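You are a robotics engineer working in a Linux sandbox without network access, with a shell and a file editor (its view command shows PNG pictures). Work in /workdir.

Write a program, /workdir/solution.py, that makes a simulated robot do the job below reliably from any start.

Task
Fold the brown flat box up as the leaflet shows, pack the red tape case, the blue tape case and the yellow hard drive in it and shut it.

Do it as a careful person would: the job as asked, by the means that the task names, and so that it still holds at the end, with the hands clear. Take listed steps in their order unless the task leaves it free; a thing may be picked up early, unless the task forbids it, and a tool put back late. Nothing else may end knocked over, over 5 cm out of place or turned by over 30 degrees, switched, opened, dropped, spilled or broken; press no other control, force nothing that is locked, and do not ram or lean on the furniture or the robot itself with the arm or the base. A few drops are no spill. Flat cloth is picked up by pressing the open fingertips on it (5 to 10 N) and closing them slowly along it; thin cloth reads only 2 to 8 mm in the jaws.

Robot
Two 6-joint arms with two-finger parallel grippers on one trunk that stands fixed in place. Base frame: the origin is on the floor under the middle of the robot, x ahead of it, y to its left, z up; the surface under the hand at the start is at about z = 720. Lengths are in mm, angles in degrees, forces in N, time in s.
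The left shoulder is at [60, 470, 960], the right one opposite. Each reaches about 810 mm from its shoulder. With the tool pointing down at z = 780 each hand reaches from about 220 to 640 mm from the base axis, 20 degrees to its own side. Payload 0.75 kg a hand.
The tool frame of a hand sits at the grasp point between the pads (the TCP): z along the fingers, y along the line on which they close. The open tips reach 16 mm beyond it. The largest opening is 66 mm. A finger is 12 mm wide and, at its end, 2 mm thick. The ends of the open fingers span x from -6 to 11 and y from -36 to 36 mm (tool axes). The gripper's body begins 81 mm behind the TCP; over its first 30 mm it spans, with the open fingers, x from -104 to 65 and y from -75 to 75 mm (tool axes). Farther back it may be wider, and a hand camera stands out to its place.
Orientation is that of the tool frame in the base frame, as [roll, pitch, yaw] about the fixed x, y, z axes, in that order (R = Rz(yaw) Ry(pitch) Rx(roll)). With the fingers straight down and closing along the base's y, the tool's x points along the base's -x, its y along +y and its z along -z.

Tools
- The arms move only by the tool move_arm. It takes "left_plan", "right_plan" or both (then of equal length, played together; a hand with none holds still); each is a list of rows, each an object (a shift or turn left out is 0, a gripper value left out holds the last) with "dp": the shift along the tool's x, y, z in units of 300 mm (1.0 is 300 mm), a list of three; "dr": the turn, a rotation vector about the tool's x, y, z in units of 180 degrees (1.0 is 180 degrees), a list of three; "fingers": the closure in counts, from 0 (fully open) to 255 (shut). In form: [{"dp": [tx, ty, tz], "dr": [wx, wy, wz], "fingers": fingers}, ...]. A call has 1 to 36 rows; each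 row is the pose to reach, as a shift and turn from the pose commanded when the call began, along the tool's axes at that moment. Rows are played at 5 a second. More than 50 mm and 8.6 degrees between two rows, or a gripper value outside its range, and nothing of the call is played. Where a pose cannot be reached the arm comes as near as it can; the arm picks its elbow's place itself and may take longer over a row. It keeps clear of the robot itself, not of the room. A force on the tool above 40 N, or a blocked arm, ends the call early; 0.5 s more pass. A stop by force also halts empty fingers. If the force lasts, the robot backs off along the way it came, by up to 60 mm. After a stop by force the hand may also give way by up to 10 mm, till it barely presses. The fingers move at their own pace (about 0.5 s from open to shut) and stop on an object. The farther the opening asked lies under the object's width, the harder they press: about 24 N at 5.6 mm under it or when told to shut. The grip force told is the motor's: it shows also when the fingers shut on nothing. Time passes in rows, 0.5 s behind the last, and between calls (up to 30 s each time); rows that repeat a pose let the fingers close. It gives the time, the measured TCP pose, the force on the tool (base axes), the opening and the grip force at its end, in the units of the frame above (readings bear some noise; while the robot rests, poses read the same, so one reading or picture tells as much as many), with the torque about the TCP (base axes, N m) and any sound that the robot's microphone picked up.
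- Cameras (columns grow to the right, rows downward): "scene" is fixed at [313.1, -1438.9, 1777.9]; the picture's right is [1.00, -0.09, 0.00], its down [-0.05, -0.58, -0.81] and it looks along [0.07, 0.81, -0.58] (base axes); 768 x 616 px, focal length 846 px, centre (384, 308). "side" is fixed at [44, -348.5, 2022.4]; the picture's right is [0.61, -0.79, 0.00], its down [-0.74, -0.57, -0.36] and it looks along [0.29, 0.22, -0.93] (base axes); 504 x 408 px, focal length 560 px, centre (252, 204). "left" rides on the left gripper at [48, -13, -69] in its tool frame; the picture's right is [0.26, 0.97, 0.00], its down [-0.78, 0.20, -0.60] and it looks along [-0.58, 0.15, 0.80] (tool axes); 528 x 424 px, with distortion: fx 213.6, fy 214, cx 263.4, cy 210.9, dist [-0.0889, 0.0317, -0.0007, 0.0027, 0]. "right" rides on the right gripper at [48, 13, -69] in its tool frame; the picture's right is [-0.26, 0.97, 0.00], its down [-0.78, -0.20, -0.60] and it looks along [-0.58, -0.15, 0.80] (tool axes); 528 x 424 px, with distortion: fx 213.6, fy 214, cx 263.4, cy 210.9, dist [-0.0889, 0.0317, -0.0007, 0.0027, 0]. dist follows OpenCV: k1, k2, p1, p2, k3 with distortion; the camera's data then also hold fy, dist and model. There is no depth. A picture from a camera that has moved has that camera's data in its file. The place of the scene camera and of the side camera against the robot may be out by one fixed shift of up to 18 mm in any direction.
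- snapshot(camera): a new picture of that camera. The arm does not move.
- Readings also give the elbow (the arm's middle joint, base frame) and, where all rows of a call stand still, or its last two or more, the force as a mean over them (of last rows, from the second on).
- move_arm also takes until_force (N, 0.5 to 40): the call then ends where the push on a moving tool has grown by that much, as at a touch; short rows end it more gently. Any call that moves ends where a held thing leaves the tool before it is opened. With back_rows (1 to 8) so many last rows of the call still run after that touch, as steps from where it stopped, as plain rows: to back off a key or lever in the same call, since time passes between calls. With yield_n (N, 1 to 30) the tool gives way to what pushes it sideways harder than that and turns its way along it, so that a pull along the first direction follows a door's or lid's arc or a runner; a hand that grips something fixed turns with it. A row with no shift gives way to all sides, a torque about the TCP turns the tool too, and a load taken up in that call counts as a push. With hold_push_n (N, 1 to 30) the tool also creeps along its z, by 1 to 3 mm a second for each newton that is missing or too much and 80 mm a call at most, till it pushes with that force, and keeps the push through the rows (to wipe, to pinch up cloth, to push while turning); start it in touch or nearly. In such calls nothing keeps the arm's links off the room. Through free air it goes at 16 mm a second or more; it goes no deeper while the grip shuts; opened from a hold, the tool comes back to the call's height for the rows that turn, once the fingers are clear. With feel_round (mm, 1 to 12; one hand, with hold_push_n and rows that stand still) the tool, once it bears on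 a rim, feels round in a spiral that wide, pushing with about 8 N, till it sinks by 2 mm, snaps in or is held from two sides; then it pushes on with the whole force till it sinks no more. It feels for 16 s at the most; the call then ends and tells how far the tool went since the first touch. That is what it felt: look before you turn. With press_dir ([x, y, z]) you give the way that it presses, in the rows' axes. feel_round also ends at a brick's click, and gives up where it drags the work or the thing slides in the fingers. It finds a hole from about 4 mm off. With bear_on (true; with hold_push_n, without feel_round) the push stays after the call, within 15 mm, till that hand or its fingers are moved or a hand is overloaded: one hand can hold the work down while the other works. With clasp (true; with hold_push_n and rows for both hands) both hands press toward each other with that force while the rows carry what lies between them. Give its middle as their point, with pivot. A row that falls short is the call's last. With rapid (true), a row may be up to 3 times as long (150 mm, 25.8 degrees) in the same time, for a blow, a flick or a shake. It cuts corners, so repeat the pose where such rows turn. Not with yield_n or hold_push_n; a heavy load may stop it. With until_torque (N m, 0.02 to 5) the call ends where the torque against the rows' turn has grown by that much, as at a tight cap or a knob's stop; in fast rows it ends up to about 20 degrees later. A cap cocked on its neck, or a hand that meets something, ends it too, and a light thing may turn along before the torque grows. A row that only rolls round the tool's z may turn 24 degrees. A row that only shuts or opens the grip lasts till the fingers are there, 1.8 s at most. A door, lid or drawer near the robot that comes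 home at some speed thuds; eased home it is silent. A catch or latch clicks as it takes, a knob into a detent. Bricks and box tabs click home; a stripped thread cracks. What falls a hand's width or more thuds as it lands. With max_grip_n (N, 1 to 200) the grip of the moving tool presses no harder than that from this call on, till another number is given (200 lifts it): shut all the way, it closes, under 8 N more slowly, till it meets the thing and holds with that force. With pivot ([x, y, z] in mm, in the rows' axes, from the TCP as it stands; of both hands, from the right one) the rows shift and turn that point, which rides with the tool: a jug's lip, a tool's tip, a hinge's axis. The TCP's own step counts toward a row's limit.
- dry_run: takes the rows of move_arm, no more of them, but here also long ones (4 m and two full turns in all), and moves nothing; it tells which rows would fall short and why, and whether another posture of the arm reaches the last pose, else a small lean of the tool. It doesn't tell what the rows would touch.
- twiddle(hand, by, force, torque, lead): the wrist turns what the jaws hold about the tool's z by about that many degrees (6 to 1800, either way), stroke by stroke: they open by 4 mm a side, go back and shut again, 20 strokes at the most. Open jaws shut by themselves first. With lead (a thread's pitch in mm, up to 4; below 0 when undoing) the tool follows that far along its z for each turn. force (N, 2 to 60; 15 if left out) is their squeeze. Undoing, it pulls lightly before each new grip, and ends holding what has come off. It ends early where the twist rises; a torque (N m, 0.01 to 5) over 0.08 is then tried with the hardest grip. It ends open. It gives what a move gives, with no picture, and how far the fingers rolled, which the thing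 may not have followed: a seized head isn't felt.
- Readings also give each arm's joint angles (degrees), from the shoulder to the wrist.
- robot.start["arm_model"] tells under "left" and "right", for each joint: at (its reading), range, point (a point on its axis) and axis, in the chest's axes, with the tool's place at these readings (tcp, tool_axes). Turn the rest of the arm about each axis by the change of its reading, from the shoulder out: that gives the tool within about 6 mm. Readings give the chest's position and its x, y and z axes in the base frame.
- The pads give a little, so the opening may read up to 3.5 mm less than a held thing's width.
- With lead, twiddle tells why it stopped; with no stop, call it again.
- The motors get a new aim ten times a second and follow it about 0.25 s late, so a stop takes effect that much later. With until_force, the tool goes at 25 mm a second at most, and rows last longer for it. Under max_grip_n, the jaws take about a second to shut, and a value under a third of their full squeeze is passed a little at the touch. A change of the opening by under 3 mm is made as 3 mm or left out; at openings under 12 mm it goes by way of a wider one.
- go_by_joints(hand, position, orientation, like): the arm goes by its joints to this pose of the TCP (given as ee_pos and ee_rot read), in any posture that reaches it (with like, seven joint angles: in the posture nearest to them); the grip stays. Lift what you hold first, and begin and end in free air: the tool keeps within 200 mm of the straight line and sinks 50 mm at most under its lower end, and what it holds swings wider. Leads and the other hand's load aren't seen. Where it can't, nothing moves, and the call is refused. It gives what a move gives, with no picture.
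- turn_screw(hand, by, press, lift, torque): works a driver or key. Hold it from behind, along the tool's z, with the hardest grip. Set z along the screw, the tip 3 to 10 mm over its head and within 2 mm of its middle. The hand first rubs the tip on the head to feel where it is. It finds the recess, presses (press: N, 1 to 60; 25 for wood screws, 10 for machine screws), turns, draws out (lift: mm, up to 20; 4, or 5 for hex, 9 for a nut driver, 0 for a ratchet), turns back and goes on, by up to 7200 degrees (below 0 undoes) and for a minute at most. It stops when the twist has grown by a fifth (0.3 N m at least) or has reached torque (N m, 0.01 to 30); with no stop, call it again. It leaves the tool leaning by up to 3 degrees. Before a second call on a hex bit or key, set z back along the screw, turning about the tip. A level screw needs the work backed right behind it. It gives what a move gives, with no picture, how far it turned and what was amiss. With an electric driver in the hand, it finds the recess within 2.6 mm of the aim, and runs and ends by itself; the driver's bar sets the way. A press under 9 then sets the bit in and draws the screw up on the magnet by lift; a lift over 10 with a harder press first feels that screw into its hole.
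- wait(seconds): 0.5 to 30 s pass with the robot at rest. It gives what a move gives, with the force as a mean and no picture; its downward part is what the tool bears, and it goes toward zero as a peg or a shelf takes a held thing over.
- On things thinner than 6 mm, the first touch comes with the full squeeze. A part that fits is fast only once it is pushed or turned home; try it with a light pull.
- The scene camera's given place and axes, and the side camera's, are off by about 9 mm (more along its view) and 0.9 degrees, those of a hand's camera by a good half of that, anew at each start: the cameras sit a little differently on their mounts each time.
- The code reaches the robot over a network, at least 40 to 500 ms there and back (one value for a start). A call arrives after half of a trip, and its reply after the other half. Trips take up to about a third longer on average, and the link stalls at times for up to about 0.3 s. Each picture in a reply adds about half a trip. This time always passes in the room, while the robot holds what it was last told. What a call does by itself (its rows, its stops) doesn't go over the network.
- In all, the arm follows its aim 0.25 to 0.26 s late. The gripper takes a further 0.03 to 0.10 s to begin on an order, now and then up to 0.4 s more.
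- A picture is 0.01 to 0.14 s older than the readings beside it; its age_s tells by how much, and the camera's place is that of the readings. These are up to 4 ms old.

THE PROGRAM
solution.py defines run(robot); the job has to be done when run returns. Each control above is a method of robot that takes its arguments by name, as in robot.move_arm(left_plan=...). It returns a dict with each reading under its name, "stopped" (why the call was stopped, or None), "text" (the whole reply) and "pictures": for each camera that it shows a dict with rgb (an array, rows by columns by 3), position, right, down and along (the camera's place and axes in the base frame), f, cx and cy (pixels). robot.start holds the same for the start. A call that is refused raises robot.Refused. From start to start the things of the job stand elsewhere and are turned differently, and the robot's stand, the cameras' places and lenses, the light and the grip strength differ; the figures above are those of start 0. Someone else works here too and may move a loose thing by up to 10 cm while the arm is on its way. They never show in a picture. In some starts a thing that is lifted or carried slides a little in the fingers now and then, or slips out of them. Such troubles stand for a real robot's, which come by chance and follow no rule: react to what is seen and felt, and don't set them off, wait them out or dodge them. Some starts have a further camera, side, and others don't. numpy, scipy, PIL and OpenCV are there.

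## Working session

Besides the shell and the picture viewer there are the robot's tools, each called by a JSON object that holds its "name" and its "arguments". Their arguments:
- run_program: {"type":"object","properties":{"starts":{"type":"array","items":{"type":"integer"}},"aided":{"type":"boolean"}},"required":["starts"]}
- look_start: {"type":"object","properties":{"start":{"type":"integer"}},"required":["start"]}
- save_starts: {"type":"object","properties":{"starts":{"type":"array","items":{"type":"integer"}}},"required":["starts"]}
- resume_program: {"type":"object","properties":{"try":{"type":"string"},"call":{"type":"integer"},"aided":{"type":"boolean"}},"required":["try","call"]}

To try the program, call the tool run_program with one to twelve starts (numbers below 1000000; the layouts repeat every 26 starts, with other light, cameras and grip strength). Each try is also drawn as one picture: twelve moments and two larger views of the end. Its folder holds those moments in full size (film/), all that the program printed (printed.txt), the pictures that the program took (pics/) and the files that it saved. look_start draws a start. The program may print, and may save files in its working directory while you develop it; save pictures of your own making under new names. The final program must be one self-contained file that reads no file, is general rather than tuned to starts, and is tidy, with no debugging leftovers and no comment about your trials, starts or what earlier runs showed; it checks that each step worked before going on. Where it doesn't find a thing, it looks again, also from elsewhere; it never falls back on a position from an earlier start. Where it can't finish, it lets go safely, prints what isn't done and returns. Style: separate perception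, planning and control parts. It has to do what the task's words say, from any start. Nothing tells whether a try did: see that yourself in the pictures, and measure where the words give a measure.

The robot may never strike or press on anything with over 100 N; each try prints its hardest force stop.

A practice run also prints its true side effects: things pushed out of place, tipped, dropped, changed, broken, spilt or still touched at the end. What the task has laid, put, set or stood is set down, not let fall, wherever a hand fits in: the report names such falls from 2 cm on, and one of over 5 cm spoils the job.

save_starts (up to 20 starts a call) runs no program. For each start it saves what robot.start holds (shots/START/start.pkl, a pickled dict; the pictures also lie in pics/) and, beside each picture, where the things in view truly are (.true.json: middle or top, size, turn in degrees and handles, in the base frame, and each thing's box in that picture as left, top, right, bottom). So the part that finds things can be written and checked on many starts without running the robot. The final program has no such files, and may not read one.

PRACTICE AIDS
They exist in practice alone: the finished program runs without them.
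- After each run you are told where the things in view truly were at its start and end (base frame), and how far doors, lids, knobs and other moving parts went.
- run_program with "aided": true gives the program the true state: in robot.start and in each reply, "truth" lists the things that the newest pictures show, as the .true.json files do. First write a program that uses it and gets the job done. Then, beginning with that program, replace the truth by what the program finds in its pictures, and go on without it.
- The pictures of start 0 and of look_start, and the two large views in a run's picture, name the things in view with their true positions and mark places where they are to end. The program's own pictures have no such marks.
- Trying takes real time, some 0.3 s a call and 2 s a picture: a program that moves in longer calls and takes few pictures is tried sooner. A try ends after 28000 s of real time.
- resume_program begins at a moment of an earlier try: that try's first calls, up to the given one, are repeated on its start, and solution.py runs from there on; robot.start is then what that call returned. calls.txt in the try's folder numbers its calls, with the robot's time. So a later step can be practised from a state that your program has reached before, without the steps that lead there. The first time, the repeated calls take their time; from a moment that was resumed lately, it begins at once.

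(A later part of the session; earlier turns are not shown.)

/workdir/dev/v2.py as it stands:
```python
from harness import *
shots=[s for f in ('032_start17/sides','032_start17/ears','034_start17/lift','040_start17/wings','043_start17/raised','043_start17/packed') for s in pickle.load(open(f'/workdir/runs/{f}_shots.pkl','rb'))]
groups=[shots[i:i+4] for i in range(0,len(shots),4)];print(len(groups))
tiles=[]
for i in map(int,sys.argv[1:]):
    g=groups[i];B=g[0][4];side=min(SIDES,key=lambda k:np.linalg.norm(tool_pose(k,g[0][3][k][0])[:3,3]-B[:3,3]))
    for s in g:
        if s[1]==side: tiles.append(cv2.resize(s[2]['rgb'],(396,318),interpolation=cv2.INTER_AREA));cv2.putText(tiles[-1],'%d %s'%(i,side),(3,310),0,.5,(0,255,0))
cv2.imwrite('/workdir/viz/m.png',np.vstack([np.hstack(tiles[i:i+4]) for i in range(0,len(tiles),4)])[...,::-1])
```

```bash
cd /workdir; cat src/80_fold.py src/90_run.py
```

```text
# ======================================================================================================
# The job
# ======================================================================================================

SQUEEZE, EDGE_PINCH = 8, 11
PINCH_DEPTHS = {"side": 4.0, "top": 4.0, "wing": 5.0, "tuck": 6.0}     # a flat flap is held by jaws so much narrower
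LEAD_RANGE = [-20, 0, 0], [0, 0, 10]       # so far a hand may aim beyond its place on the front wall
SETTING = 8.0       # seconds for which a crease is held bent, so that it springs back less
LOCKED = {"front": 89.0, "top": 81.0, "inner": 97.0,
          **dict.fromkeys(["left side", "right side", "left front ear", "right front ear"], 90.0)}
SPRUNG = dict(zip(FRONT, FRONT_RESTS[0]))


def spring_back(angle):
    """Where a crease comes to rest after it has been bent to this angle."""
    return max(0.62 * angle - 8, 0.0)


class Folder(Worker):
    """The folding steps of the leaflet."""

    def bend_to(self, name, goal, attempt, what, tries):
        """Works on a crease until it rests at a goal. An attempt that ends just short of it lowers it a little."""
        def lenient():
            nonlocal goal
            attempt()
            goal -= 1.5 * (goal - 8 < self.scene.bend(name) < goal)

        self.until(lambda: self.scene.bend(name) >= goal, lenient, what, tries, FRONT if name == "front" else (name,))

    # ---- sides, wings and the tuck flap

    def fold_flap(self, name, goal, end):
        """Where pinching the edge of a flat flap has gained little, the next attempts press harder. If it has come
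        up at all, the next one takes it for a raised flap."""
        def attempt():
            nonlocal stalled, effort
            before = self.scene.bend(name)
            rest = max(before, FLAT + 1 if stalled and before > FLAT / 2 else 0.0)
            plan = self.hands.prepare(Step(list(flap_plans(name, rest, end))))
            self.roll_flap(plan.side, plan.style, name, rest, end, effort)
            self.hands.inspect(name)
            stalled = rest <= FLAT and self.scene.bend(name) < before + 8
            effort = min(effort + 0.1 * stalled, 1.2)

        stalled, effort = False, 1.0
        self.bend_to(name, goal, attempt, f"fold the {name} up", 20)

    def fold_sides(self):
        for name in ("right side", "left side"):
            self.fold_flap(name, 85, 160)

    def crease_lid_flaps(self):
        """The wings and the tuck flap are bent while the lid lies flat, where a finger can hold it down."""
        for name in ("right wing", "left wing"):
            self.fold_flap(name, 87, 150)
        self.fold_flap("tuck", 45, 100)
        self.scene.fast.update(["right wing", "left wing", "tuck"])

    def roll_flap(self, side, jaws, name, rest, end, effort):
        arm, length = self.rig.arms[side], flap_length(name)
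        start = flap_start(jaws, length, rest)
        self.hands.land(side, start.moved(self.scene.box), press=9 if rest <= FLAT else 14)
        try:
            roll = flap_roll(jaws, length, rest, start.gap - 5, end)
            if rest <= FLAT:
                self.lift_flat_flap(side, jaws, name, rest, effort)
            else:
                self.turn_raised_flap(side, roll)
            self.expect(name, max(spring_back(max(roll)), rest), max(roll))
            self.rig.follow(side, [arm.key.pressing(LIGHT_PRESS)], fingers=False)
        except Mishap as mishap:
            print(f"the {name}: {mishap}")
        arm.wanted_gap = arm.gap
        if arm.gap > 14 or rest > FLAT:
            self.release_flap(side, jaws)
        self.hands.rise(side)

    def release_flap(self, side, jaws):
        """Hands that still have the flap between their fingers would take the box along, so this is seen through."""
        arm = self.rig.arms[side]
        for _ in range(3):
            try:
                keys = flap_release(jaws, inv(self.scene.box) @ arm.pose, min(arm.gap, OPEN))
                return self.rig.follow(side, self.hands.on_box(keys), max_grip_n=200)
            except Mishap as mishap:
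                print(f"letting a flap go: {mishap}")
                arm.wanted_gap = arm.gap

    def expect(self, name, bend, furthest):
        """Notes where a flap should have come to rest. The ears of a side that was laid on the floor stand out."""
        self.angles[name] += bend - self.scene.bend(name)
        if furthest > 140:
            self.angles.update({ear: -35.0 for ear in EARS if PANELS[ear].parent == name})

    def lift_flat_flap(self, side, jaws, name, rest, effort):
        """The jaws feel for the edge gently, and then keep their opening, so that they cannot snap shut."""
        arm, length = self.rig.arms[side], flap_length(name)
        self.rig.grip(side, 0, force=EDGE_PINCH, rows=1)
        if arm.gap < length - 5:
            raise Mishap("the finger missed the edge")
        roll = flap_roll(jaws, length, rest, arm.gap, 180).values()
        keys = self.hands.on_box([key._replace(push=key.push * effort) for key in roll])
        out = (self.scene.box @ jaws.crease)[:3, 0]
        shift = pose(out * ((apply(arm.pose, TIP) - apply(keys[0].pose, TIP)) @ out))
        self.scene.box, keys = shift @ self.scene.box, [key.moved(shift) for key in keys]
        self.rig.follow(side, keys[:2], turn=3, fingers=False)
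        if arm.gap < length - 6:
            raise Mishap("the edge slipped")
        arm.wanted_gap = arm.gap - PINCH_DEPTHS[name.split()[-1]]
        self.rig.follow(side, keys[2:], turn=9, fingers=False, max_grip_n=200)

    def turn_raised_flap(self, side, roll):
        tight = lambda low, high, by: self.hands.on_box([key._replace(gap=key.gap - by) for angle, key in roll.items()
                                                         if low <= angle < high])
        self.rig.follow(side, tight(0, 113, 5), turn=5, max_grip_n=SQUEEZE)
        if max(roll) >= 113:
            self.rig.follow(side, tight(113, 180, 2.5), max_grip_n=200)
            self.rig.call("wait", seconds=SETTING)

    # ---- the ears

    def ear_step(self, name):
        return Step(list(ear_plans(name, self.ear_start(name))), HOLDS + FRONT_HOLDS)

    def ear_start(self, name):
        """An angle that is safely outside an ear. A side wall that leans out takes the ear's top along."""
        lean = max(90 - self.angles[PANELS[name].parent], 0)
        return self.angles[name] - np.interp(self.angles[name], [0, 40], [20 + lean, 14])

    def pinch_step(self, name):
        return Step(list(ear_pinch_plans(name, max(self.angles[name], 62))), HOLDS + FRONT_HOLDS)

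    def fold_ears(self):
        ears = sorted(EARS, key=lambda name: "front" in name)
        for index, name in enumerate(ears):
            steps = lambda: [*map(self.ear_step, ears[index:]), *map(self.pinch_step, ears[max(index, 2):])]
            self.bend_to(name, 62, lambda: self.turn_ear(name, steps()), f"turn the {name} in", 6)
            if "front" in name:
                gaps = iter((14, 11, 8))
                with contextlib.suppress(Stuck):
                    self.bend_to(name, 82, lambda: self.pinch_ear(name, next(gaps)), f"square the {name}", 3)
        self.hands.let_go()

    def turn_ear(self, name, steps):
        plan = self.hands.prepare(*steps)
        way = lambda *span: self.hands.on_box(ear_way(name, plan.style, np.linspace(*span)))
        keys = way(self.ear_start(name), EAR_END, 14)
        self.rig.grip(plan.side, keys[0].gap, rows=1)
        self.rig.follow(plan.side, [keys[0].above(HOVER + 10), keys[0].above(15)], step=20)
        self.rig.follow(plan.side, keys, dwell=10)
        back = way(EAR_END, 62, 5)
        self.rig.follow(plan.side, back + [back[-1].above(HOVER + 10)], step=20)
        self.angles[name] = 78.0
        self.hands.inspect(name)

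    def pinch_ear(self, name, gap):
        plan = self.hands.prepare(self.pinch_step(name))
        keys = self.hands.on_box(ear_pinch(plan.style, self.angles[name], gap))
        self.hands.land(plan.side, keys[0], within=2)
        self.rig.follow(plan.side, keys[1:], step=9, dwell=8)
        self.rig.follow(plan.side, [keys[2], keys[1], keys[1].toward(keys[0], 0.5), keys[0].above(HOVER)], step=16)
        self.angles[name] = 88.0
        self.hands.inspect(name)

    # ---- the front

    def front_rolled(self):
        return self.angles["front"] > 80 and self.scene.bend("top") > 160

    def close_front(self):
        """The front holds only once its tabs have clicked home."""
        def attempt():
            if self.angles["front"] < 16:
                self.fold_flap("top", 56, 122)
                self.bend_to("front", 16, self.lift_front, "lift the front wall", 5)
            rest = min(self.angles["front"], SPRUNG["front"])
            jaws = self.hands.prepare(Step(list(front_plans(rest)), REAR_HOLDS)).style
            self.roll_front(jaws, rest)
            self.seat_front(jaws)
            self.hands.inspect(*FRONT)

        self.rig.heard = ""
        self.until(lambda: self.front_rolled() and "click" in self.rig.heard, attempt, "lock the front wall", 7, FRONT)
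        self.angles.update(LOCKED)
        self.scene.fast.update(LOCKED)

    def lift_front(self):
        top = self.scene.bend("top")
        lifting, rolling = (Step(list(plans), REAR_HOLDS) for plans in (front_lift_plans(top), front_plans(28)))
        jaws = self.hands.prepare(lifting, rolling).style
        keys = self.hands.on_box(front_lift(jaws, top))
        self.rig.grip("left", keys[0].gap, rows=1)
        self.rig.follow("left", [backed_off(keys[0], 60), keys[0]], step=15)
        self.rig.grip("left", 0)
        self.rig.follow("left", keys[1:] + keys[-1:] * 5 + [keys[4], backed_off(keys[3], 0)], step=8, fingers=False)
        self.rig.grip("left", 34, rows=2)
        self.rig.follow("left", [backed_off(keys[3], 50)], step=20, fingers=False)
        self.angles.update(front=28.0, top=min(self.angles["top"], 62))
        self.hands.inspect("front", "top")

    def roll_front(self, jaws, rest):
        """The wall has to stand upright while the inner wall is bent. So the hand aims farther in and higher by as much
        as the fingertip that backs it lags."""
        rig, arm, crease = self.rig, self.rig.arms["left"], self.scene.box @ jaws.crease
        raising, rolling = self.hands.on_box(front_raise(jaws, rest)), self.hands.on_box(front_roll(jaws))
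        lag = lambda: apply(inv(crease) @ arm.pose, TIP + [0, jaws.flip * arm.gap / 2, 0]) - [CARD / 2, 0, BACKING]
        follow = lambda keys: rig.follow("left", [key.moved(pose(crease[:3, :3] @ lead)) for key in keys], step=8)
        rig.grip("left", OPEN, rows=1)
        rig.follow("left", raising[:2], step=20)
        rig.settle("left", 2.0)
        self.angles.update(SPRUNG)
        lead = np.zeros(3)
        for keys in (raising[2:], rolling[:2], rolling[2:]):
            follow(keys)
            for _ in range(3):
                if lag()[0] > 3:
                    lead = np.clip(lead - lag(), *LEAD_RANGE)
                    follow(keys[-1:])
            lead[0] -= min(lag()[0] + 1, 0)
            if lag()[0] > 9:
                raise Mishap("the front wall does not stand up")

    def seat_front(self, jaws):
        """The tabs drop into their slots under the press, or as the jaws ease. These open before the hand stops
        pressing, or it would lever the box up."""
        rig, arm = self.rig, self.rig.arms["left"]
        follow = lambda keys, **options: rig.follow("left", self.hands.on_box(keys), **options)
        for height in (9, 7, 11, 8):
            squeeze = Squeeze.of(jaws, height)
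            follow(squeeze.down, step=4, dwell=1)
            if arm.gap > 32:
                raise Mishap("the inner wall stands across the jaws")
            rig.settle("left", 2.5)
            follow(squeeze.shut, step=3, dwell=3)
            for _ in range(5):
                if 11 < arm.gap < 25:
                    follow(squeeze.rock, step=4, dwell=2)
            if arm.gap < 14:
                self.angles.update(LOCKED)
                follow(squeeze.seat, step=4, dwell=2)
                rig.grip("left", 0, force=12)
            else:
                follow([squeeze.seat[0].pressing(4)])
            rig.grip("left", max(arm.gap + 8, 22))
            if "click" in rig.heard:
                break
        self.hands.rise("left", 30 if "click" in rig.heard else OPEN)

    # ---- the back wall and the lid

    def square_back_ears(self):
        def attempt():
            plan = self.hands.prepare(Step(list(ear_squaring_plans(name, self.angles[name])), HOLDS))
            way = lambda *span: self.hands.on_box(ear_squaring(name, plan.style, np.linspace(*span)))
            end = next(ends)
            keys = way(self.angles[name] - 16, end, 10)
            self.hands.land(plan.side, keys[0], within=2)
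            self.rig.follow(plan.side, keys[1:])
            self.rig.settle(plan.side, 2)
            back = way(end, 76, 6)
            self.rig.follow(plan.side, back + [back[-1].above(HOVER)], step=20)
            self.angles[name] = 92.0
            self.hands.inspect(name)

        for name in ("right back ear", "left back ear"):
            ends = iter(SQUARE_END + np.array([0, 5, 8, 8, 8]))
            self.bend_to(name, 85, attempt, f"square the {name}", 5)

    def raise_lid(self):
        def attempt():
            rest = self.angles["back"]
            plan = self.hands.prepare(lid_lift_step(self.scene))
            side, end = plan.side, plan.style[3]
            way = lambda *span: self.hands.on_box(lid_lift(plan.style, np.linspace(*span)))
            first = way(rest, rest, 1)[0]._replace(push=NO_PUSH)
            self.rig.grip(side, first.gap, rows=1)
            self.rig.follow(side, [backed_off(first, HOVER), first], step=20)
            self.rig.grip(side, 0, force=16)
            self.rig.follow(side, way(rest, end, 12)[1:], step=20, fingers=False, dwell=10)
            back = [key._replace(push=NO_PUSH) for key in way(end, spring_back(end), 5)]
            self.rig.follow(side, back, step=20, fingers=False)
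            self.rig.grip(side, first.gap, rows=2)
            self.rig.follow(side, [backed_off(back[-1], 45)], step=20)
            self.angles["back"] = spring_back(end)
            self.hands.inspect("back", "lid")

        self.bend_to("back", 25, attempt, "raise the back wall", 5)
        self.hands.let_go()

    def lid_turn(self):
        return self.angles["back"] + self.angles["lid"]

    def shut(self):
        def attempt():
            if self.lid_turn() > AJAR + 4:
                return self.press_lid()
            if self.angles["back"] < 23:
                self.raise_lid()
            self.lower_lid()

        self.until(lambda: self.lid_turn() > 176, attempt, "shut the lid", 7, ("back", "lid", "tuck"))

    def lower_lid(self):
        hands, rig, rest, right = self.hands, self.rig, self.lid_turn(), self.rig.arms["right"]
        jaws = hands.prepare(Step(list(lid_sweep_plans(rest)), list(stop_plans(self.angles["tuck"])))).style
        way = lambda *span: hands.on_box(lid_sweep(jaws, np.linspace(*span)))
        keys, plan, stop = way(rest - 22, 142, 16), hands.hold, rig.arms["left"].key.above(0)
        rig.grip("right", 0, rows=1)
        rig.follow("right", [backed_off(keys[0], 110), keys[0].above(0), *keys[1:]], step=15)
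        hands.hold = None
        rig.follow("left", [stop, stop.above(4), backed_off(stop.above(4), 70)], step=20)
        aim = AJAR - 6
        for _ in range(4):
            rig.follow("right", way(aim, aim, 1), step=4)
            turn = turn_under(jaws, inv(self.scene.box) @ right.pose, right.gap)
            if AJAR - 7 < turn < AJAR + 2:
                break
            aim += AJAR - 3 - turn
        self.angles.update(back=90.0, lid=turn - 90)
        self.tuck_in(plan.style, jaws)

    def tuck_in(self, jaws, sweeping):
        """The left hand bends the tuck flap in against the right one, and takes the lid down with it."""
        rig, rest, turn, box = self.rig, self.angles["tuck"], self.lid_turn(), self.scene.box
        left, right, across, extra = rig.arms["left"], rig.arms["right"], box[:3, 1], 0.0
        backstop = right.key

        def push(*keys, **options):
            keys = [key.moved(pose(across * extra) @ box) for key in keys]
            stops = [backstop._replace(push=-across * (key.push @ across) - 3 * UP) for key in keys]
            rig.follow_both({"left": keys, "right": stops}, step=5, **options)

        clear = on_tuck(jaws, turn, rest - 30, 16).moved(box)
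        rig.grip("left", clear.gap, rows=1)
        rig.follow("left", [backed_off(clear, 30), clear], step=20)
        rig.settle("left", 2.5)
        push(on_tuck(jaws, turn, rest, 16), on_tuck(jaws, turn, (rest + TUCK_IN) / 2, 16, (-9, -3)),
             on_tuck(jaws, AJAR, TUCK_IN, 0, (-11, -3)), dwell=2)
        for _ in range(3):
            short = (right.miss - left.miss) @ across - extra
            if short < 2.5:
                break
            extra += short
            push(on_tuck(jaws, AJAR, TUCK_IN, 0, (-11, -3)))
        for _ in range(3):
            push(on_tuck(jaws, TUCKED, TUCK_IN, 0, (-11, -6)))
            if left.miss[2] < 7:
                break
            extra += 4
            push(on_tuck(jaws, AJAR, TUCK_IN, 0, (-11, -3)))
        key, home = left.key.above(0), on_shut_lid(jaws).moved(box)
        behind = self.hands.on_box(lid_sweep(sweeping, [TUCKED - 3]))[0]
        rig.follow_both({"left": [key.above(2), backed_off(key.above(2), 34)], "right": [backstop.above(0), behind]})
        rig.grip("left", 0)
        rig.follow("left", [home.above(42), home.above(24)], step=20)
        rig.follow("left", [home.above(12).pressing(6), home.pressing(12)], step=5)
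        rig.call("wait", seconds=30)
        rig.follow("right", [right.key.above(0), backed_off(right.key, 45)])
        self.release_lid("left")

    def release_lid(self, side):
        self.hands.rise(side)
        self.angles.update(back=88.0, lid=91.0, tuck=88.0)
        self.hands.inspect("back", "lid", "tuck")

    def press_lid(self):
        plan = self.hands.prepare(Step(list(lid_press_plans())))
        key = self.hands.on_box(plan.keys)[-1]
        self.rig.grip(plan.side, 0, rows=1)
        self.rig.follow(plan.side, [key.above(HOVER + 25), key.above(35)], step=20)
        self.rig.follow(plan.side, [key.above(20).pressing(6), key.pressing(14)], step=5)
        self.rig.call("wait", seconds=20)
        self.release_lid(plan.side)

def job(hands):
    """The steps of the job, in their order."""
    folder = Folder(hands)
    return {"look round": Surveyor(hands).survey, "fold the sides up": folder.fold_sides,
            "turn the ears in": folder.fold_ears, "lock the front wall": folder.close_front,
            "bend the lid's flaps": folder.crease_lid_flaps, "square the back ears": folder.square_back_ears,
            "raise the back wall": folder.raise_lid, "pack the box": Packer(hands).pack, "shut the box": folder.shut}


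def run(robot):
    rig, scene = Rig(robot), Scene()
    hands = Hands(rig, Eyes(rig, scene, robot.start), scene)
    steps = job(hands)
    try:
        for what, step in list(steps.items()):
            step()
            del steps[what]
            print(f"Done: {what}.")
        print("The box is folded, packed and shut.")
    except (Stuck, Mishap) as trouble:
        print(f"Stopped: {trouble}. Not done: {', '.join(steps)}.")
    hands.retire()
```

```bash
cd /workdir; cp solution.py versions/v2.py; md5sum solution.py
```

```text
924a2e3197bdbe4237a727c0cc8607a2  solution.py
```

{"name": "run_program", "arguments": {"starts": [146,147,148,150,151,153,155,157,160,161]}}

```text
start 146: the program ran to its end; ended at 1499 s after 975 calls; force stops 6, the hardest at 49 N; side effects: none; picture: runs/082_start146/film.png
truly, at the start (base frame, mm): brown flat box middle [397.0, -71.0, 721.0], turned 173.0 degrees; red tape case middle [386.0, 207.0, 740.0], turned 113.0 degrees; brown flat box inside top [397.0, -73.0, 723.0], turned 173.0 degrees; blue tape case middle [464.0, 240.0, 740.0], turned 113.0 degrees; yellow hard drive middle [542.0, 273.0, 740.0], turned 113.0 degrees; brown flat box right side middle [275.0, -56.0, 721.0], turned to 0.0 degrees (shut 90.0, open 0.0); brown flat box front wall middle [409.0, 26.0, 721.0], turned to -0.0 degrees (shut 90.0, open 0.0); brown flat box back wall middle [385.0, -169.0, 721.0], turned to -0.0 degrees (shut 90.0, open 0.0); small work board middle [464.0, 240.0, 726.0], turned 113.0 degrees; brown flat box right front ear middle [288.0, 44.0, 721.0], turned to -0.0 degrees (shut 90.0, open 0.0); brown flat box right back ear middle [263.0, -152.0, 721.0], turned to 0.0 degrees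 (shut 90.0, open 0.0); brown flat box wall top middle [412.0, 51.0, 721.0], turned to -0.0 degrees (shut 90.0, open 0.0); brown flat box inner wall middle [416.0, 75.0, 721.0], turned to 0.0 degrees (shut 90.0, open 0.0); brown flat box left side middle [519.0, -87.0, 721.0], turned to 0.0 degrees (shut 90.0, open 0.0); brown flat box left front ear middle [532.0, 13.0, 721.0], turned to -0.0 degrees (shut 90.0, open 0.0); brown flat box left back ear middle [507.0, -183.0, 721.0], turned to 0.0 degrees (shut 90.0, open 0.0)
truly, at the end (base frame, mm): brown flat box middle [386.0, -62.0, 721.0], turned -168.0 degrees; brown flat box inside top [386.0, -64.0, 723.0], turned -168.0 degrees; red synthesiser plug middle [441.0, -464.0, 727.0], turned -90.0 degrees; red synthesiser plug middle [441.0, -506.0, 727.0], turned -90.0 degrees; blue synthesiser plug middle [441.0, -548.0, 727.0], turned -90.0 degrees; brown flat box right back ear middle [326.0, -150.0, 743.0], turned to 89.3 degrees (shut 90.0, open 0.0); small work board middle [464.0, 240.0, 726.0], turned 113.0 degrees; blue synthesiser plug middle [441.0, -590.0, 727.0], turned -90.0 degrees; brown flat box back wall middle [402.0, -138.0, 743.0], turned to 87.2 degrees (shut 90.0, open 0.0); yellow synthesiser plug middle [441.0, -632.0, 727.0], turned -90.0 degrees; red synthesiser lead middle [580.0, -485.0, 723.0]; brown flat box right lid wing middle [292.0, -88.0, 745.0], turned to 89.8 degrees (shut 90.0, open 0.0); brown flat box right side middle [287.0, -84.0, 743.0], turned to 89.7 degrees (shut 90.0, open 0.0); yellow synthesiser plug middle [441.0, -674.0, 727.0], turned -90.0 degrees; brown flat box lid middle [387.0, -69.0, 761.0], turned to 95.4 degrees (shut 90.0, open 0.0); blue synthesiser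 lead middle [580.0, -569.0, 723.0]
truly, parts that move: brown flat box right side turns from 90 (shut) to 0 (open) degrees: 0 at the start, 0 to 158.9 on the way, 89.7 at the end; brown flat box front wall turns from 90 (shut) to 0 (open) degrees: -0 at the start, -1.3 to 91 on the way, 89.3 at the end; brown flat box back wall turns from 90 (shut) to 0 (open) degrees: -0 at the start, -0.6 to 90.6 on the way, 87.2 at the end; brown flat box right front ear turns from 90 (shut) to 0 (open) degrees: -0 at the start, -73.2 to 162.8 on the way, 89.5 at the end; brown flat box right back ear turns from 90 (shut) to 0 (open) degrees: 0 at the start, -73.2 to 161.9 on the way, 89.3 at the end; brown flat box wall top turns from 90 (shut) to 0 (open) degrees: -0 at the start, -0 to 121.3 on the way, 92.3 at the end; brown flat box inner wall turns from 90 (shut) to 0 (open) degrees: 0 at the start, -1.8 to 108.1 on the way, 86.8 at the end; brown flat box left side turns from 90 (shut) to 0 (open) degrees: 0 at the start, 0 to 158.9 on the way, 90.1 at the end
Done: look round.
Done: fold the sides up.
Done: turn the ears in.
Done: lock the front wall.
the right wing: a move ended early: stopped in row 4 (right hand): the force on the tool passed its limit at 44 N (the readings are from after the stop); the commanded pose is now the measured one
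the right wing: a move ended early: stopped in row 5 (right hand): the force on the tool passed its limit at 42 N (the readings are from after the stop); the commanded pose is now the measured one
the right wing: a move ended early: stopped in row 5 (right hand): the force on the tool passed its limit at 46 N (the readings are from after the stop); the commanded pose is now the measured one
the right wing: a move ended early: stopped in row 6 (right hand): the force on the tool passed its limit at 45 N (the readings are from after the stop); the commanded pose is now the measured one
the right wing: a move ended early: stopped in row 5 (right hand): the force on the tool passed its limit at 49 N (the readings are from after the stop); the commanded pose is now the measured one
the right wing: a move ended early: stopped in row 5 (right hand): the force on the tool passed its limit at 44 N (the readings are from after the stop); the commanded pose is now the measured one
Done: bend the lid's flaps.
Done: square the back ears.
Done: raise the back wall.
Done: pack the box.
Done: shut the box.
The box is folded, packed and shut.

start 147: the program ran to its end; ended at 1817 s after 979 calls; force stops 21, the hardest at 53 N; side effects: none; picture: runs/082_start147/film.png
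truly, at the start (base frame, mm): brown flat box middle [400.0, -77.0, 721.0], turned -178.0 degrees; red tape case middle [481.0, 347.0, 740.0], turned 28.0 degrees; brown flat box inside top [400.0, -79.0, 723.0], turned -178.0 degrees; blue tape case middle [521.0, 272.0, 740.0], turned 28.0 degrees; yellow hard drive middle [561.0, 197.0, 740.0], turned 28.0 degrees; brown flat box right side middle [277.0, -81.0, 721.0], turned to 0.0 degrees (shut 90.0, open 0.0); brown flat box right front ear middle [274.0, 19.0, 721.0], turned to -0.0 degrees (shut 90.0, open 0.0); brown flat box front wall middle [397.0, 21.0, 721.0], turned to -0.0 degrees (shut 90.0, open 0.0); brown flat box right back ear middle [280.0, -179.0, 721.0], turned to 0.0 degrees (shut 90.0, open 0.0); brown flat box wall top middle [397.0, 46.0, 721.0], turned to -0.0 degrees (shut 90.0, open 0.0); small work board middle [521.0, 272.0, 726.0], turned 28.0 degrees; brown flat box inner wall middle [396.0, 70.0, 721.0], turned to 0.0 degrees (shut 90.0, open 0.0); brown flat box back wall middle [403.0, -176.0, 721.0], turned to -0.0 degrees (shut 90.0, open 0.0); brown flat box right lid wing middle [293.0, -275.0, 721.0], turned to 0.0 degrees (shut 90.0, open 0.0); brown flat box left side middle [523.0, -74.0, 721.0], turned to 0.0 degrees (shut 90.0, open 0.0); brown flat box left front ear middle [520.0, 26.0, 721.0], turned to -0.0 degrees (shut 90.0, open 0.0)
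truly, at the end (base frame, mm): brown flat box middle [381.0, -15.0, 722.0], turned -170.0 degrees; red tape case middle [481.0, 347.0, 740.0], turned 28.0 degrees; brown flat box inside top [381.0, -17.0, 723.0], turned -170.0 degrees; blue tape case middle [521.0, 272.0, 740.0], turned 28.0 degrees; yellow hard drive middle [561.0, 197.0, 740.0], turned 28.0 degrees; brown flat box lid flap middle [428.0, -291.0, 722.0], turned to 0.2 degrees (shut 90.0, open 0.0); brown flat box right lid wing middle [302.0, -226.0, 722.0], turned to 0.1 degrees (shut 90.0, open 0.0); brown flat box lid middle [413.0, -203.0, 721.0], turned to 0.0 degrees (shut 90.0, open 0.0); red synthesiser plug middle [541.0, -414.0, 727.0], turned -90.0 degrees; red synthesiser plug middle [541.0, -456.0, 727.0], turned -90.0 degrees; small work board middle [521.0, 272.0, 726.0], turned 28.0 degrees; blue synthesiser plug middle [541.0, -498.0, 727.0], turned -90.0 degrees; brown flat box right back ear middle [318.0, -107.0, 742.0], turned to 74.7 degrees (shut 90.0, open 0.0); blue synthesiser plug middle [541.0, -540.0, 727.0], turned -90.0 degrees; yellow synthesiser plug middle [541.0, -582.0, 727.0], turned -90.0 degrees; brown flat box back wall middle [397.0, -112.0, 722.0], turned to -0.0 degrees (shut 90.0, open 0.0)
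truly, parts that move: brown flat box right side turns from 90 (shut) to 0 (open) degrees: 0 at the start, 0 to 159.2 on the way, 91.6 at the end; brown flat box right front ear turns from 90 (shut) to 0 (open) degrees: -0 at the start, -74 to 164.8 on the way, 89.6 at the end; brown flat box front wall turns from 90 (shut) to 0 (open) degrees: -0 at the start, -1.4 to 90.5 on the way, 89.4 at the end; brown flat box right back ear turns from 90 (shut) to 0 (open) degrees: 0 at the start, -73.9 to 133.4 on the way, 74.7 at the end; brown flat box wall top turns from 90 (shut) to 0 (open) degrees: -0 at the start, -0 to 120 on the way, 80.9 at the end; brown flat box inner wall turns from 90 (shut) to 0 (open) degrees: 0 at the start, -1.3 to 108.5 on the way, 98 at the end; brown flat box back wall turns from 90 (shut) to 0 (open) degrees: -0 at the start, -0.8 to 3.5 on the way, -0 at the end; brown flat box right lid wing turns from 90 (shut) to 0 (open) degrees: 0 at the start, 0 to 0.8 on the way, 0.1 at the end
wing: a move ended early: stopped in row 5 (right hand): the force on the tool passed its limit at 51 N (the readings are from after the stop); the commanded pose is now the measured one
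the right wing: a move ended early: stopped in row 5 (right hand): the force on the tool passed its limit at 51 N (the readings are from after the stop); the commanded pose is now the measured one
the right wing: a move ended early: stopped in row 5 (right hand): the force on the tool passed its limit at 50 N (the readings are from after the stop); the commanded pose is now the measured one
the right wing: a move ended early: stopped in row 5 (right hand): the force on the tool passed its limit at 50 N (the readings are from after the stop); the commanded pose is now the measured one
the right wing: a move ended early: stopped in row 5 (right hand): the force on the tool passed its limit at 51 N (the readings are from after the stop); the commanded pose is now the measured one
the right wing: a move ended early: stopped in row 5 (right hand): the force on the tool passed its limit at 52 N (the readings are from after the stop); the commanded pose is now the measured one
the right wing: a move ended early: stopped in row 5 (right hand): the force on the tool passed its limit at 53 N (the readings are from after the stop); the commanded pose is now the measured one
the right wing: a move ended early: stopped in row 5 (right hand): the force on the tool passed its limit at 49 N (the readings are from after the stop); the commanded pose is now the measured one
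the right wing: a move ended early: stopped in row 5 (right hand): the force on the tool passed its limit at 50 N (the readings are from after the stop); the commanded pose is now the measured one
the right wing: a move ended early: stopped in row 5 (right hand): the force on the tool passed its limit at 50 N (the readings are from after the stop); the commanded pose is now the measured one
the right wing: a move ended early: stopped in row 5 (right hand): the force on the tool passed its limit at 52 N (the readings are from after the stop); the commanded pose is now the measured one
the right wing: a move ended early: stopped in row 5 (right hand): the force on the tool passed its limit at 46 N (the readings are from after the stop); the commanded pose is now the measured one
Stopped: could not fold the right wing up. Not done: bend the lid's flaps, square the back ears, raise the back wall, pack the box, shut the box.

start 148: the program ran to its end; ended at 1182 s after 864 calls; force stops 0; side effects: none; picture: runs/082_start148/film.png
truly, at the start (base frame, mm): brown flat box middle [491.0, -222.0, 721.0], turned 164.0 degrees; red tape case middle [387.0, 227.0, 740.0], turned 35.0 degrees; brown flat box inside top [491.0, -223.0, 723.0], turned 164.0 degrees; blue tape case middle [435.0, 157.0, 740.0], turned 35.0 degrees; yellow hard drive middle [483.0, 87.0, 740.0], turned 35.0 degrees; brown flat box right side middle [373.0, -187.0, 721.0], turned to 0.0 degrees (shut 90.0, open 0.0); small work board middle [435.0, 157.0, 726.0], turned 35.0 degrees; brown flat box right front ear middle [401.0, -91.0, 721.0], turned to -0.0 degrees (shut 90.0, open 0.0); brown flat box right back ear middle [346.0, -281.0, 721.0], turned to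 0.0 degrees (shut 90.0, open 0.0); brown flat box front wall middle [519.0, -127.0, 721.0], turned to -0.0 degrees (shut 90.0, open 0.0); brown flat box wall top middle [526.0, -103.0, 721.0], turned to -0.0 degrees (shut 90.0, open 0.0); brown flat box back wall middle [464.0, -316.0, 721.0], turned to -0.0 degrees (shut 90.0, open 0.0); brown flat box right lid wing middle [328.0, -376.0, 721.0], turned to 0.0 degrees (shut 90.0, open 0.0); brown flat box inner wall middle [532.0, -80.0, 721.0], turned to 0.0 degrees (shut 90.0, open 0.0); brown flat box lid middle [438.0, -405.0, 721.0], turned to 0.0 degrees (shut 90.0, open 0.0); brown flat box left side middle [610.0, -256.0, 721.0], turned to 0.0 degrees (shut 90.0, open 0.0)
truly, at the end (base frame, mm): brown flat box middle [417.0, -107.0, 721.0], turned -160.0 degrees; brown flat box inside top [418.0, -108.0, 723.0], turned -160.0 degrees; brown flat box right back ear middle [370.0, -202.0, 743.0], turned to 89.3 degrees (shut 90.0, open 0.0); brown flat box right lid wing middle [328.0, -145.0, 745.0], turned to 90.2 degrees (shut 90.0, open 0.0); brown flat box right side middle [322.0, -142.0, 743.0], turned to 89.7 degrees (shut 90.0, open 0.0); brown flat box back wall middle [444.0, -179.0, 743.0], turned to 87.2 degrees (shut 90.0, open 0.0); small work board middle [435.0, 157.0, 726.0], turned 35.0 degrees; red synthesiser plug middle [541.0, -514.0, 727.0], turned -90.0 degrees; brown flat box lid middle [420.0, -113.0, 761.0], turned to 95.4 degrees (shut 90.0, open 0.0); red synthesiser plug middle [541.0, -556.0, 727.0], turned -90.0 degrees; blue synthesiser plug middle [541.0, -598.0, 727.0], turned -90.0 degrees; blue synthesiser plug middle [541.0, -640.0, 727.0], turned -90.0 degrees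; brown flat box wall top middle [392.0, -38.0, 765.0], turned to 83.8 degrees (shut 90.0, open 0.0)
truly, parts that move: brown flat box right side turns from 90 (shut) to 0 (open) degrees: 0 at the start, 0 to 160.1 on the way, 89.7 at the end; brown flat box right front ear turns from 90 (shut) to 0 (open) degrees: -0 at the start, -76.7 to 159.6 on the way, 89.5 at the end; brown flat box right back ear turns from 90 (shut) to 0 (open) degrees: 0 at the start, -76.6 to 162.8 on the way, 89.3 at the end; brown flat box front wall turns from 90 (shut) to 0 (open) degrees: -0 at the start, -1 to 90.6 on the way, 89.3 at the end; brown flat box wall top turns from 90 (shut) to 0 (open) degrees: -0 at the start, -0.3 to 118.8 on the way, 83.8 at the end; brown flat box back wall turns from 90 (shut) to 0 (open) degrees: -0 at the start, -0.5 to 90.6 on the way, 87.2 at the end; brown flat box right lid wing turns from 90 (shut) to 0 (open) degrees: 0 at the start, 0 to 159.6 on the way, 90.2 at the end; brown flat box inner wall turns from 90 (shut) to 0 (open) degrees: 0 at the start, -0.8 to 108.6 on the way, 95.2 at the end
Done: look round.
Done: fold the sides up.
Done: turn the ears in.
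Done: lock the front wall.
Done: bend the lid's flaps.
Done: square the back ears.
Done: raise the back wall.
Done: pack the box.
Done: shut the box.
The box is folded, packed and shut.

start 150: the program ran to its end; ended at 1396 s after 927 calls; force stops 0; side effects: none; picture: runs/082_start150/film.png
truly, at the start (base frame, mm): brown flat box middle [404.0, -31.0, 721.0], turned -179.0 degrees; red tape case middle [379.0, 234.0, 740.0], turned -177.0 degrees; brown flat box inside top [404.0, -33.0, 723.0], turned -179.0 degrees; blue tape case middle [374.0, 319.0, 740.0], turned -177.0 degrees; yellow hard drive middle [369.0, 404.0, 740.0], turned -177.0 degrees; brown flat box right side middle [281.0, -34.0, 721.0], turned to 0.0 degrees (shut 90.0, open 0.0); brown flat box right front ear middle [279.0, 67.0, 721.0], turned to -0.0 degrees (shut 90.0, open 0.0); brown flat box front wall middle [402.0, 67.0, 721.0], turned to -0.0 degrees (shut 90.0, open 0.0); small work board middle [374.0, 319.0, 726.0], turned -177.0 degrees; brown flat box right back ear middle [283.0, -131.0, 721.0], turned to 0.0 degrees (shut 90.0, open 0.0); brown flat box wall top middle [402.0, 92.0, 721.0], turned to -0.0 degrees (shut 90.0, open 0.0); brown flat box inner wall middle [401.0, 116.0, 721.0], turned to 0.0 degrees (shut 90.0, open 0.0); brown flat box back wall middle [406.0, -130.0, 721.0], turned to -0.0 degrees (shut 90.0, open 0.0); brown flat box right lid wing middle [295.0, -228.0, 721.0], turned to 0.0 degrees (shut 90.0, open 0.0); brown flat box left side middle [527.0, -29.0, 721.0], turned to 0.0 degrees (shut 90.0, open 0.0); brown flat box left front ear middle [525.0, 71.0, 721.0], turned to -0.0 degrees (shut 90.0, open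 0.0)
truly, at the end (base frame, mm): brown flat box middle [401.0, -5.0, 721.0], turned -177.0 degrees; brown flat box inside top [401.0, -7.0, 723.0], turned -177.0 degrees; small work board middle [374.0, 319.0, 726.0], turned -177.0 degrees; red synthesiser plug middle [441.0, -406.0, 727.0], turned -90.0 degrees; red synthesiser plug middle [441.0, -364.0, 727.0], turned -90.0 degrees; blue synthesiser plug middle [441.0, -448.0, 727.0], turned -90.0 degrees; blue synthesiser plug middle [441.0, -490.0, 727.0], turned -90.0 degrees; yellow synthesiser plug middle [441.0, -532.0, 727.0], turned -90.0 degrees; yellow synthesiser plug middle [441.0, -574.0, 727.0], turned -90.0 degrees; green synthesiser plug middle [441.0, -616.0, 727.0], turned -90.0 degrees; red synthesiser lead middle [580.0, -385.0, 723.0]; blue synthesiser lead middle [580.0, -469.0, 723.0]; green synthesiser plug middle [441.0, -658.0, 727.0], turned -90.0 degrees; brown flat box wall top middle [397.0, 69.0, 765.0], turned to 80.8 degrees (shut 90.0, open 0.0); yellow synthesiser lead middle [580.0, -553.0, 723.0]; brown flat box back wall middle [405.0, -82.0, 743.0], turned to 87.2 degrees (shut 90.0, open 0.0)
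truly, parts that move: brown flat box right side turns from 90 (shut) to 0 (open) degrees: 0 at the start, 0 to 159.2 on the way, 91.1 at the end; brown flat box right front ear turns from 90 (shut) to 0 (open) degrees: -0 at the start, -74 to 165.5 on the way, 89.6 at the end; brown flat box front wall turns from 90 (shut) to 0 (open) degrees: -0 at the start, -0.4 to 90.6 on the way, 89.4 at the end; brown flat box right back ear turns from 90 (shut) to 0 (open) degrees: 0 at the start, -74 to 169.2 on the way, 89.4 at the end; brown flat box wall top turns from 90 (shut) to 0 (open) degrees: -0 at the start, -0 to 113.7 on the way, 80.8 at the end; brown flat box inner wall turns from 90 (shut) to 0 (open) degrees: 0 at the start, -0.1 to 112.1 on the way, 98.1 at the end; brown flat box back wall turns from 90 (shut) to 0 (open) degrees: -0 at the start, -0.5 to 90.6 on the way, 87.2 at the end; brown flat box right lid wing turns from 90 (shut) to 0 (open) degrees: 0 at the start, 0 to 161.5 on the way, 90.5 at the end
Done: look round.
Done: fold the sides up.
Done: turn the ears in.
lock the front wall: the inner wall stands across the jaws
Done: lock the front wall.
Done: bend the lid's flaps.
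Done: square the back ears.
Done: raise the back wall.
Done: pack the box.
Done: shut the box.
The box is folded, packed and shut.

start 151: the program ran to its end; ended at 1259 s after 848 calls; force stops 17, the hardest at 48 N; side effects: none; picture: runs/082_start151/film.png
truly, at the start (base frame, mm): brown flat box middle [463.0, -100.0, 721.0], turned -176.0 degrees; red tape case middle [480.0, 297.0, 740.0], turned 11.0 degrees; brown flat box inside top [463.0, -102.0, 723.0], turned -176.0 degrees; blue tape case middle [497.0, 214.0, 740.0], turned 11.0 degrees; yellow hard drive middle [513.0, 130.0, 740.0], turned 11.0 degrees; brown flat box right side middle [340.0, -109.0, 721.0], turned to 0.0 degrees (shut 90.0, open 0.0); brown flat box right back ear middle [347.0, -207.0, 721.0], turned to 0.0 degrees (shut 90.0, open 0.0); brown flat box back wall middle [470.0, -198.0, 721.0], turned to -0.0 degrees (shut 90.0, open 0.0); small work board middle [497.0, 214.0, 726.0], turned 11.0 degrees; brown flat box front wall middle [456.0, -2.0, 721.0], turned to -0.0 degrees (shut 90.0, open 0.0); brown flat box right front ear middle [333.0, -9.0, 721.0], turned to -0.0 degrees (shut 90.0, open 0.0); brown flat box wall top middle [454.0, 22.0, 721.0], turned to -0.0 degrees (shut 90.0, open 0.0); brown flat box inner wall middle [452.0, 47.0, 721.0], turned to 0.0 degrees (shut 90.0, open 0.0); brown flat box right lid wing middle [364.0, -302.0, 721.0], turned to 0.0 degrees (shut 90.0, open 0.0); brown flat box left side middle [585.0, -92.0, 721.0], turned to 0.0 degrees (shut 90.0, open 0.0); brown flat box lid middle [476.0, -291.0, 721.0], turned to 0.0 degrees (shut 90.0, open 0.0)
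truly, at the end (base frame, mm): brown flat box middle [421.0, -107.0, 722.0], turned -175.0 degrees; red tape case middle [480.0, 297.0, 740.0], turned 11.0 degrees; brown flat box inside top [421.0, -108.0, 723.0], turned -175.0 degrees; blue tape case middle [497.0, 214.0, 740.0], turned 11.0 degrees; yellow hard drive middle [513.0, 130.0, 740.0], turned 11.0 degrees; brown flat box right lid wing middle [326.0, -310.0, 722.0], turned to 1.2 degrees (shut 90.0, open 0.0); brown flat box lid flap middle [447.0, -385.0, 722.0], turned to 0.3 degrees (shut 90.0, open 0.0); brown flat box lid middle [439.0, -297.0, 721.0], turned to 0.0 degrees (shut 90.0, open 0.0); brown flat box right back ear middle [351.0, -195.0, 742.0], turned to 70.9 degrees (shut 90.0, open 0.0); red synthesiser plug middle [491.0, -464.0, 727.0], turned -90.0 degrees; red synthesiser plug middle [491.0, -506.0, 727.0], turned -90.0 degrees; brown flat box back wall middle [430.0, -205.0, 722.0], turned to -0.0 degrees (shut 90.0, open 0.0); blue synthesiser plug middle [491.0, -548.0, 727.0], turned -90.0 degrees; brown flat box right side middle [320.0, -116.0, 743.0], turned to 91.2 degrees (shut 90.0, open 0.0); brown flat box left lid wing middle [552.0, -290.0, 722.0], turned to 0.1 degrees (shut 90.0, open 0.0); blue synthesiser plug middle [491.0, -590.0, 727.0], turned -90.0 degrees
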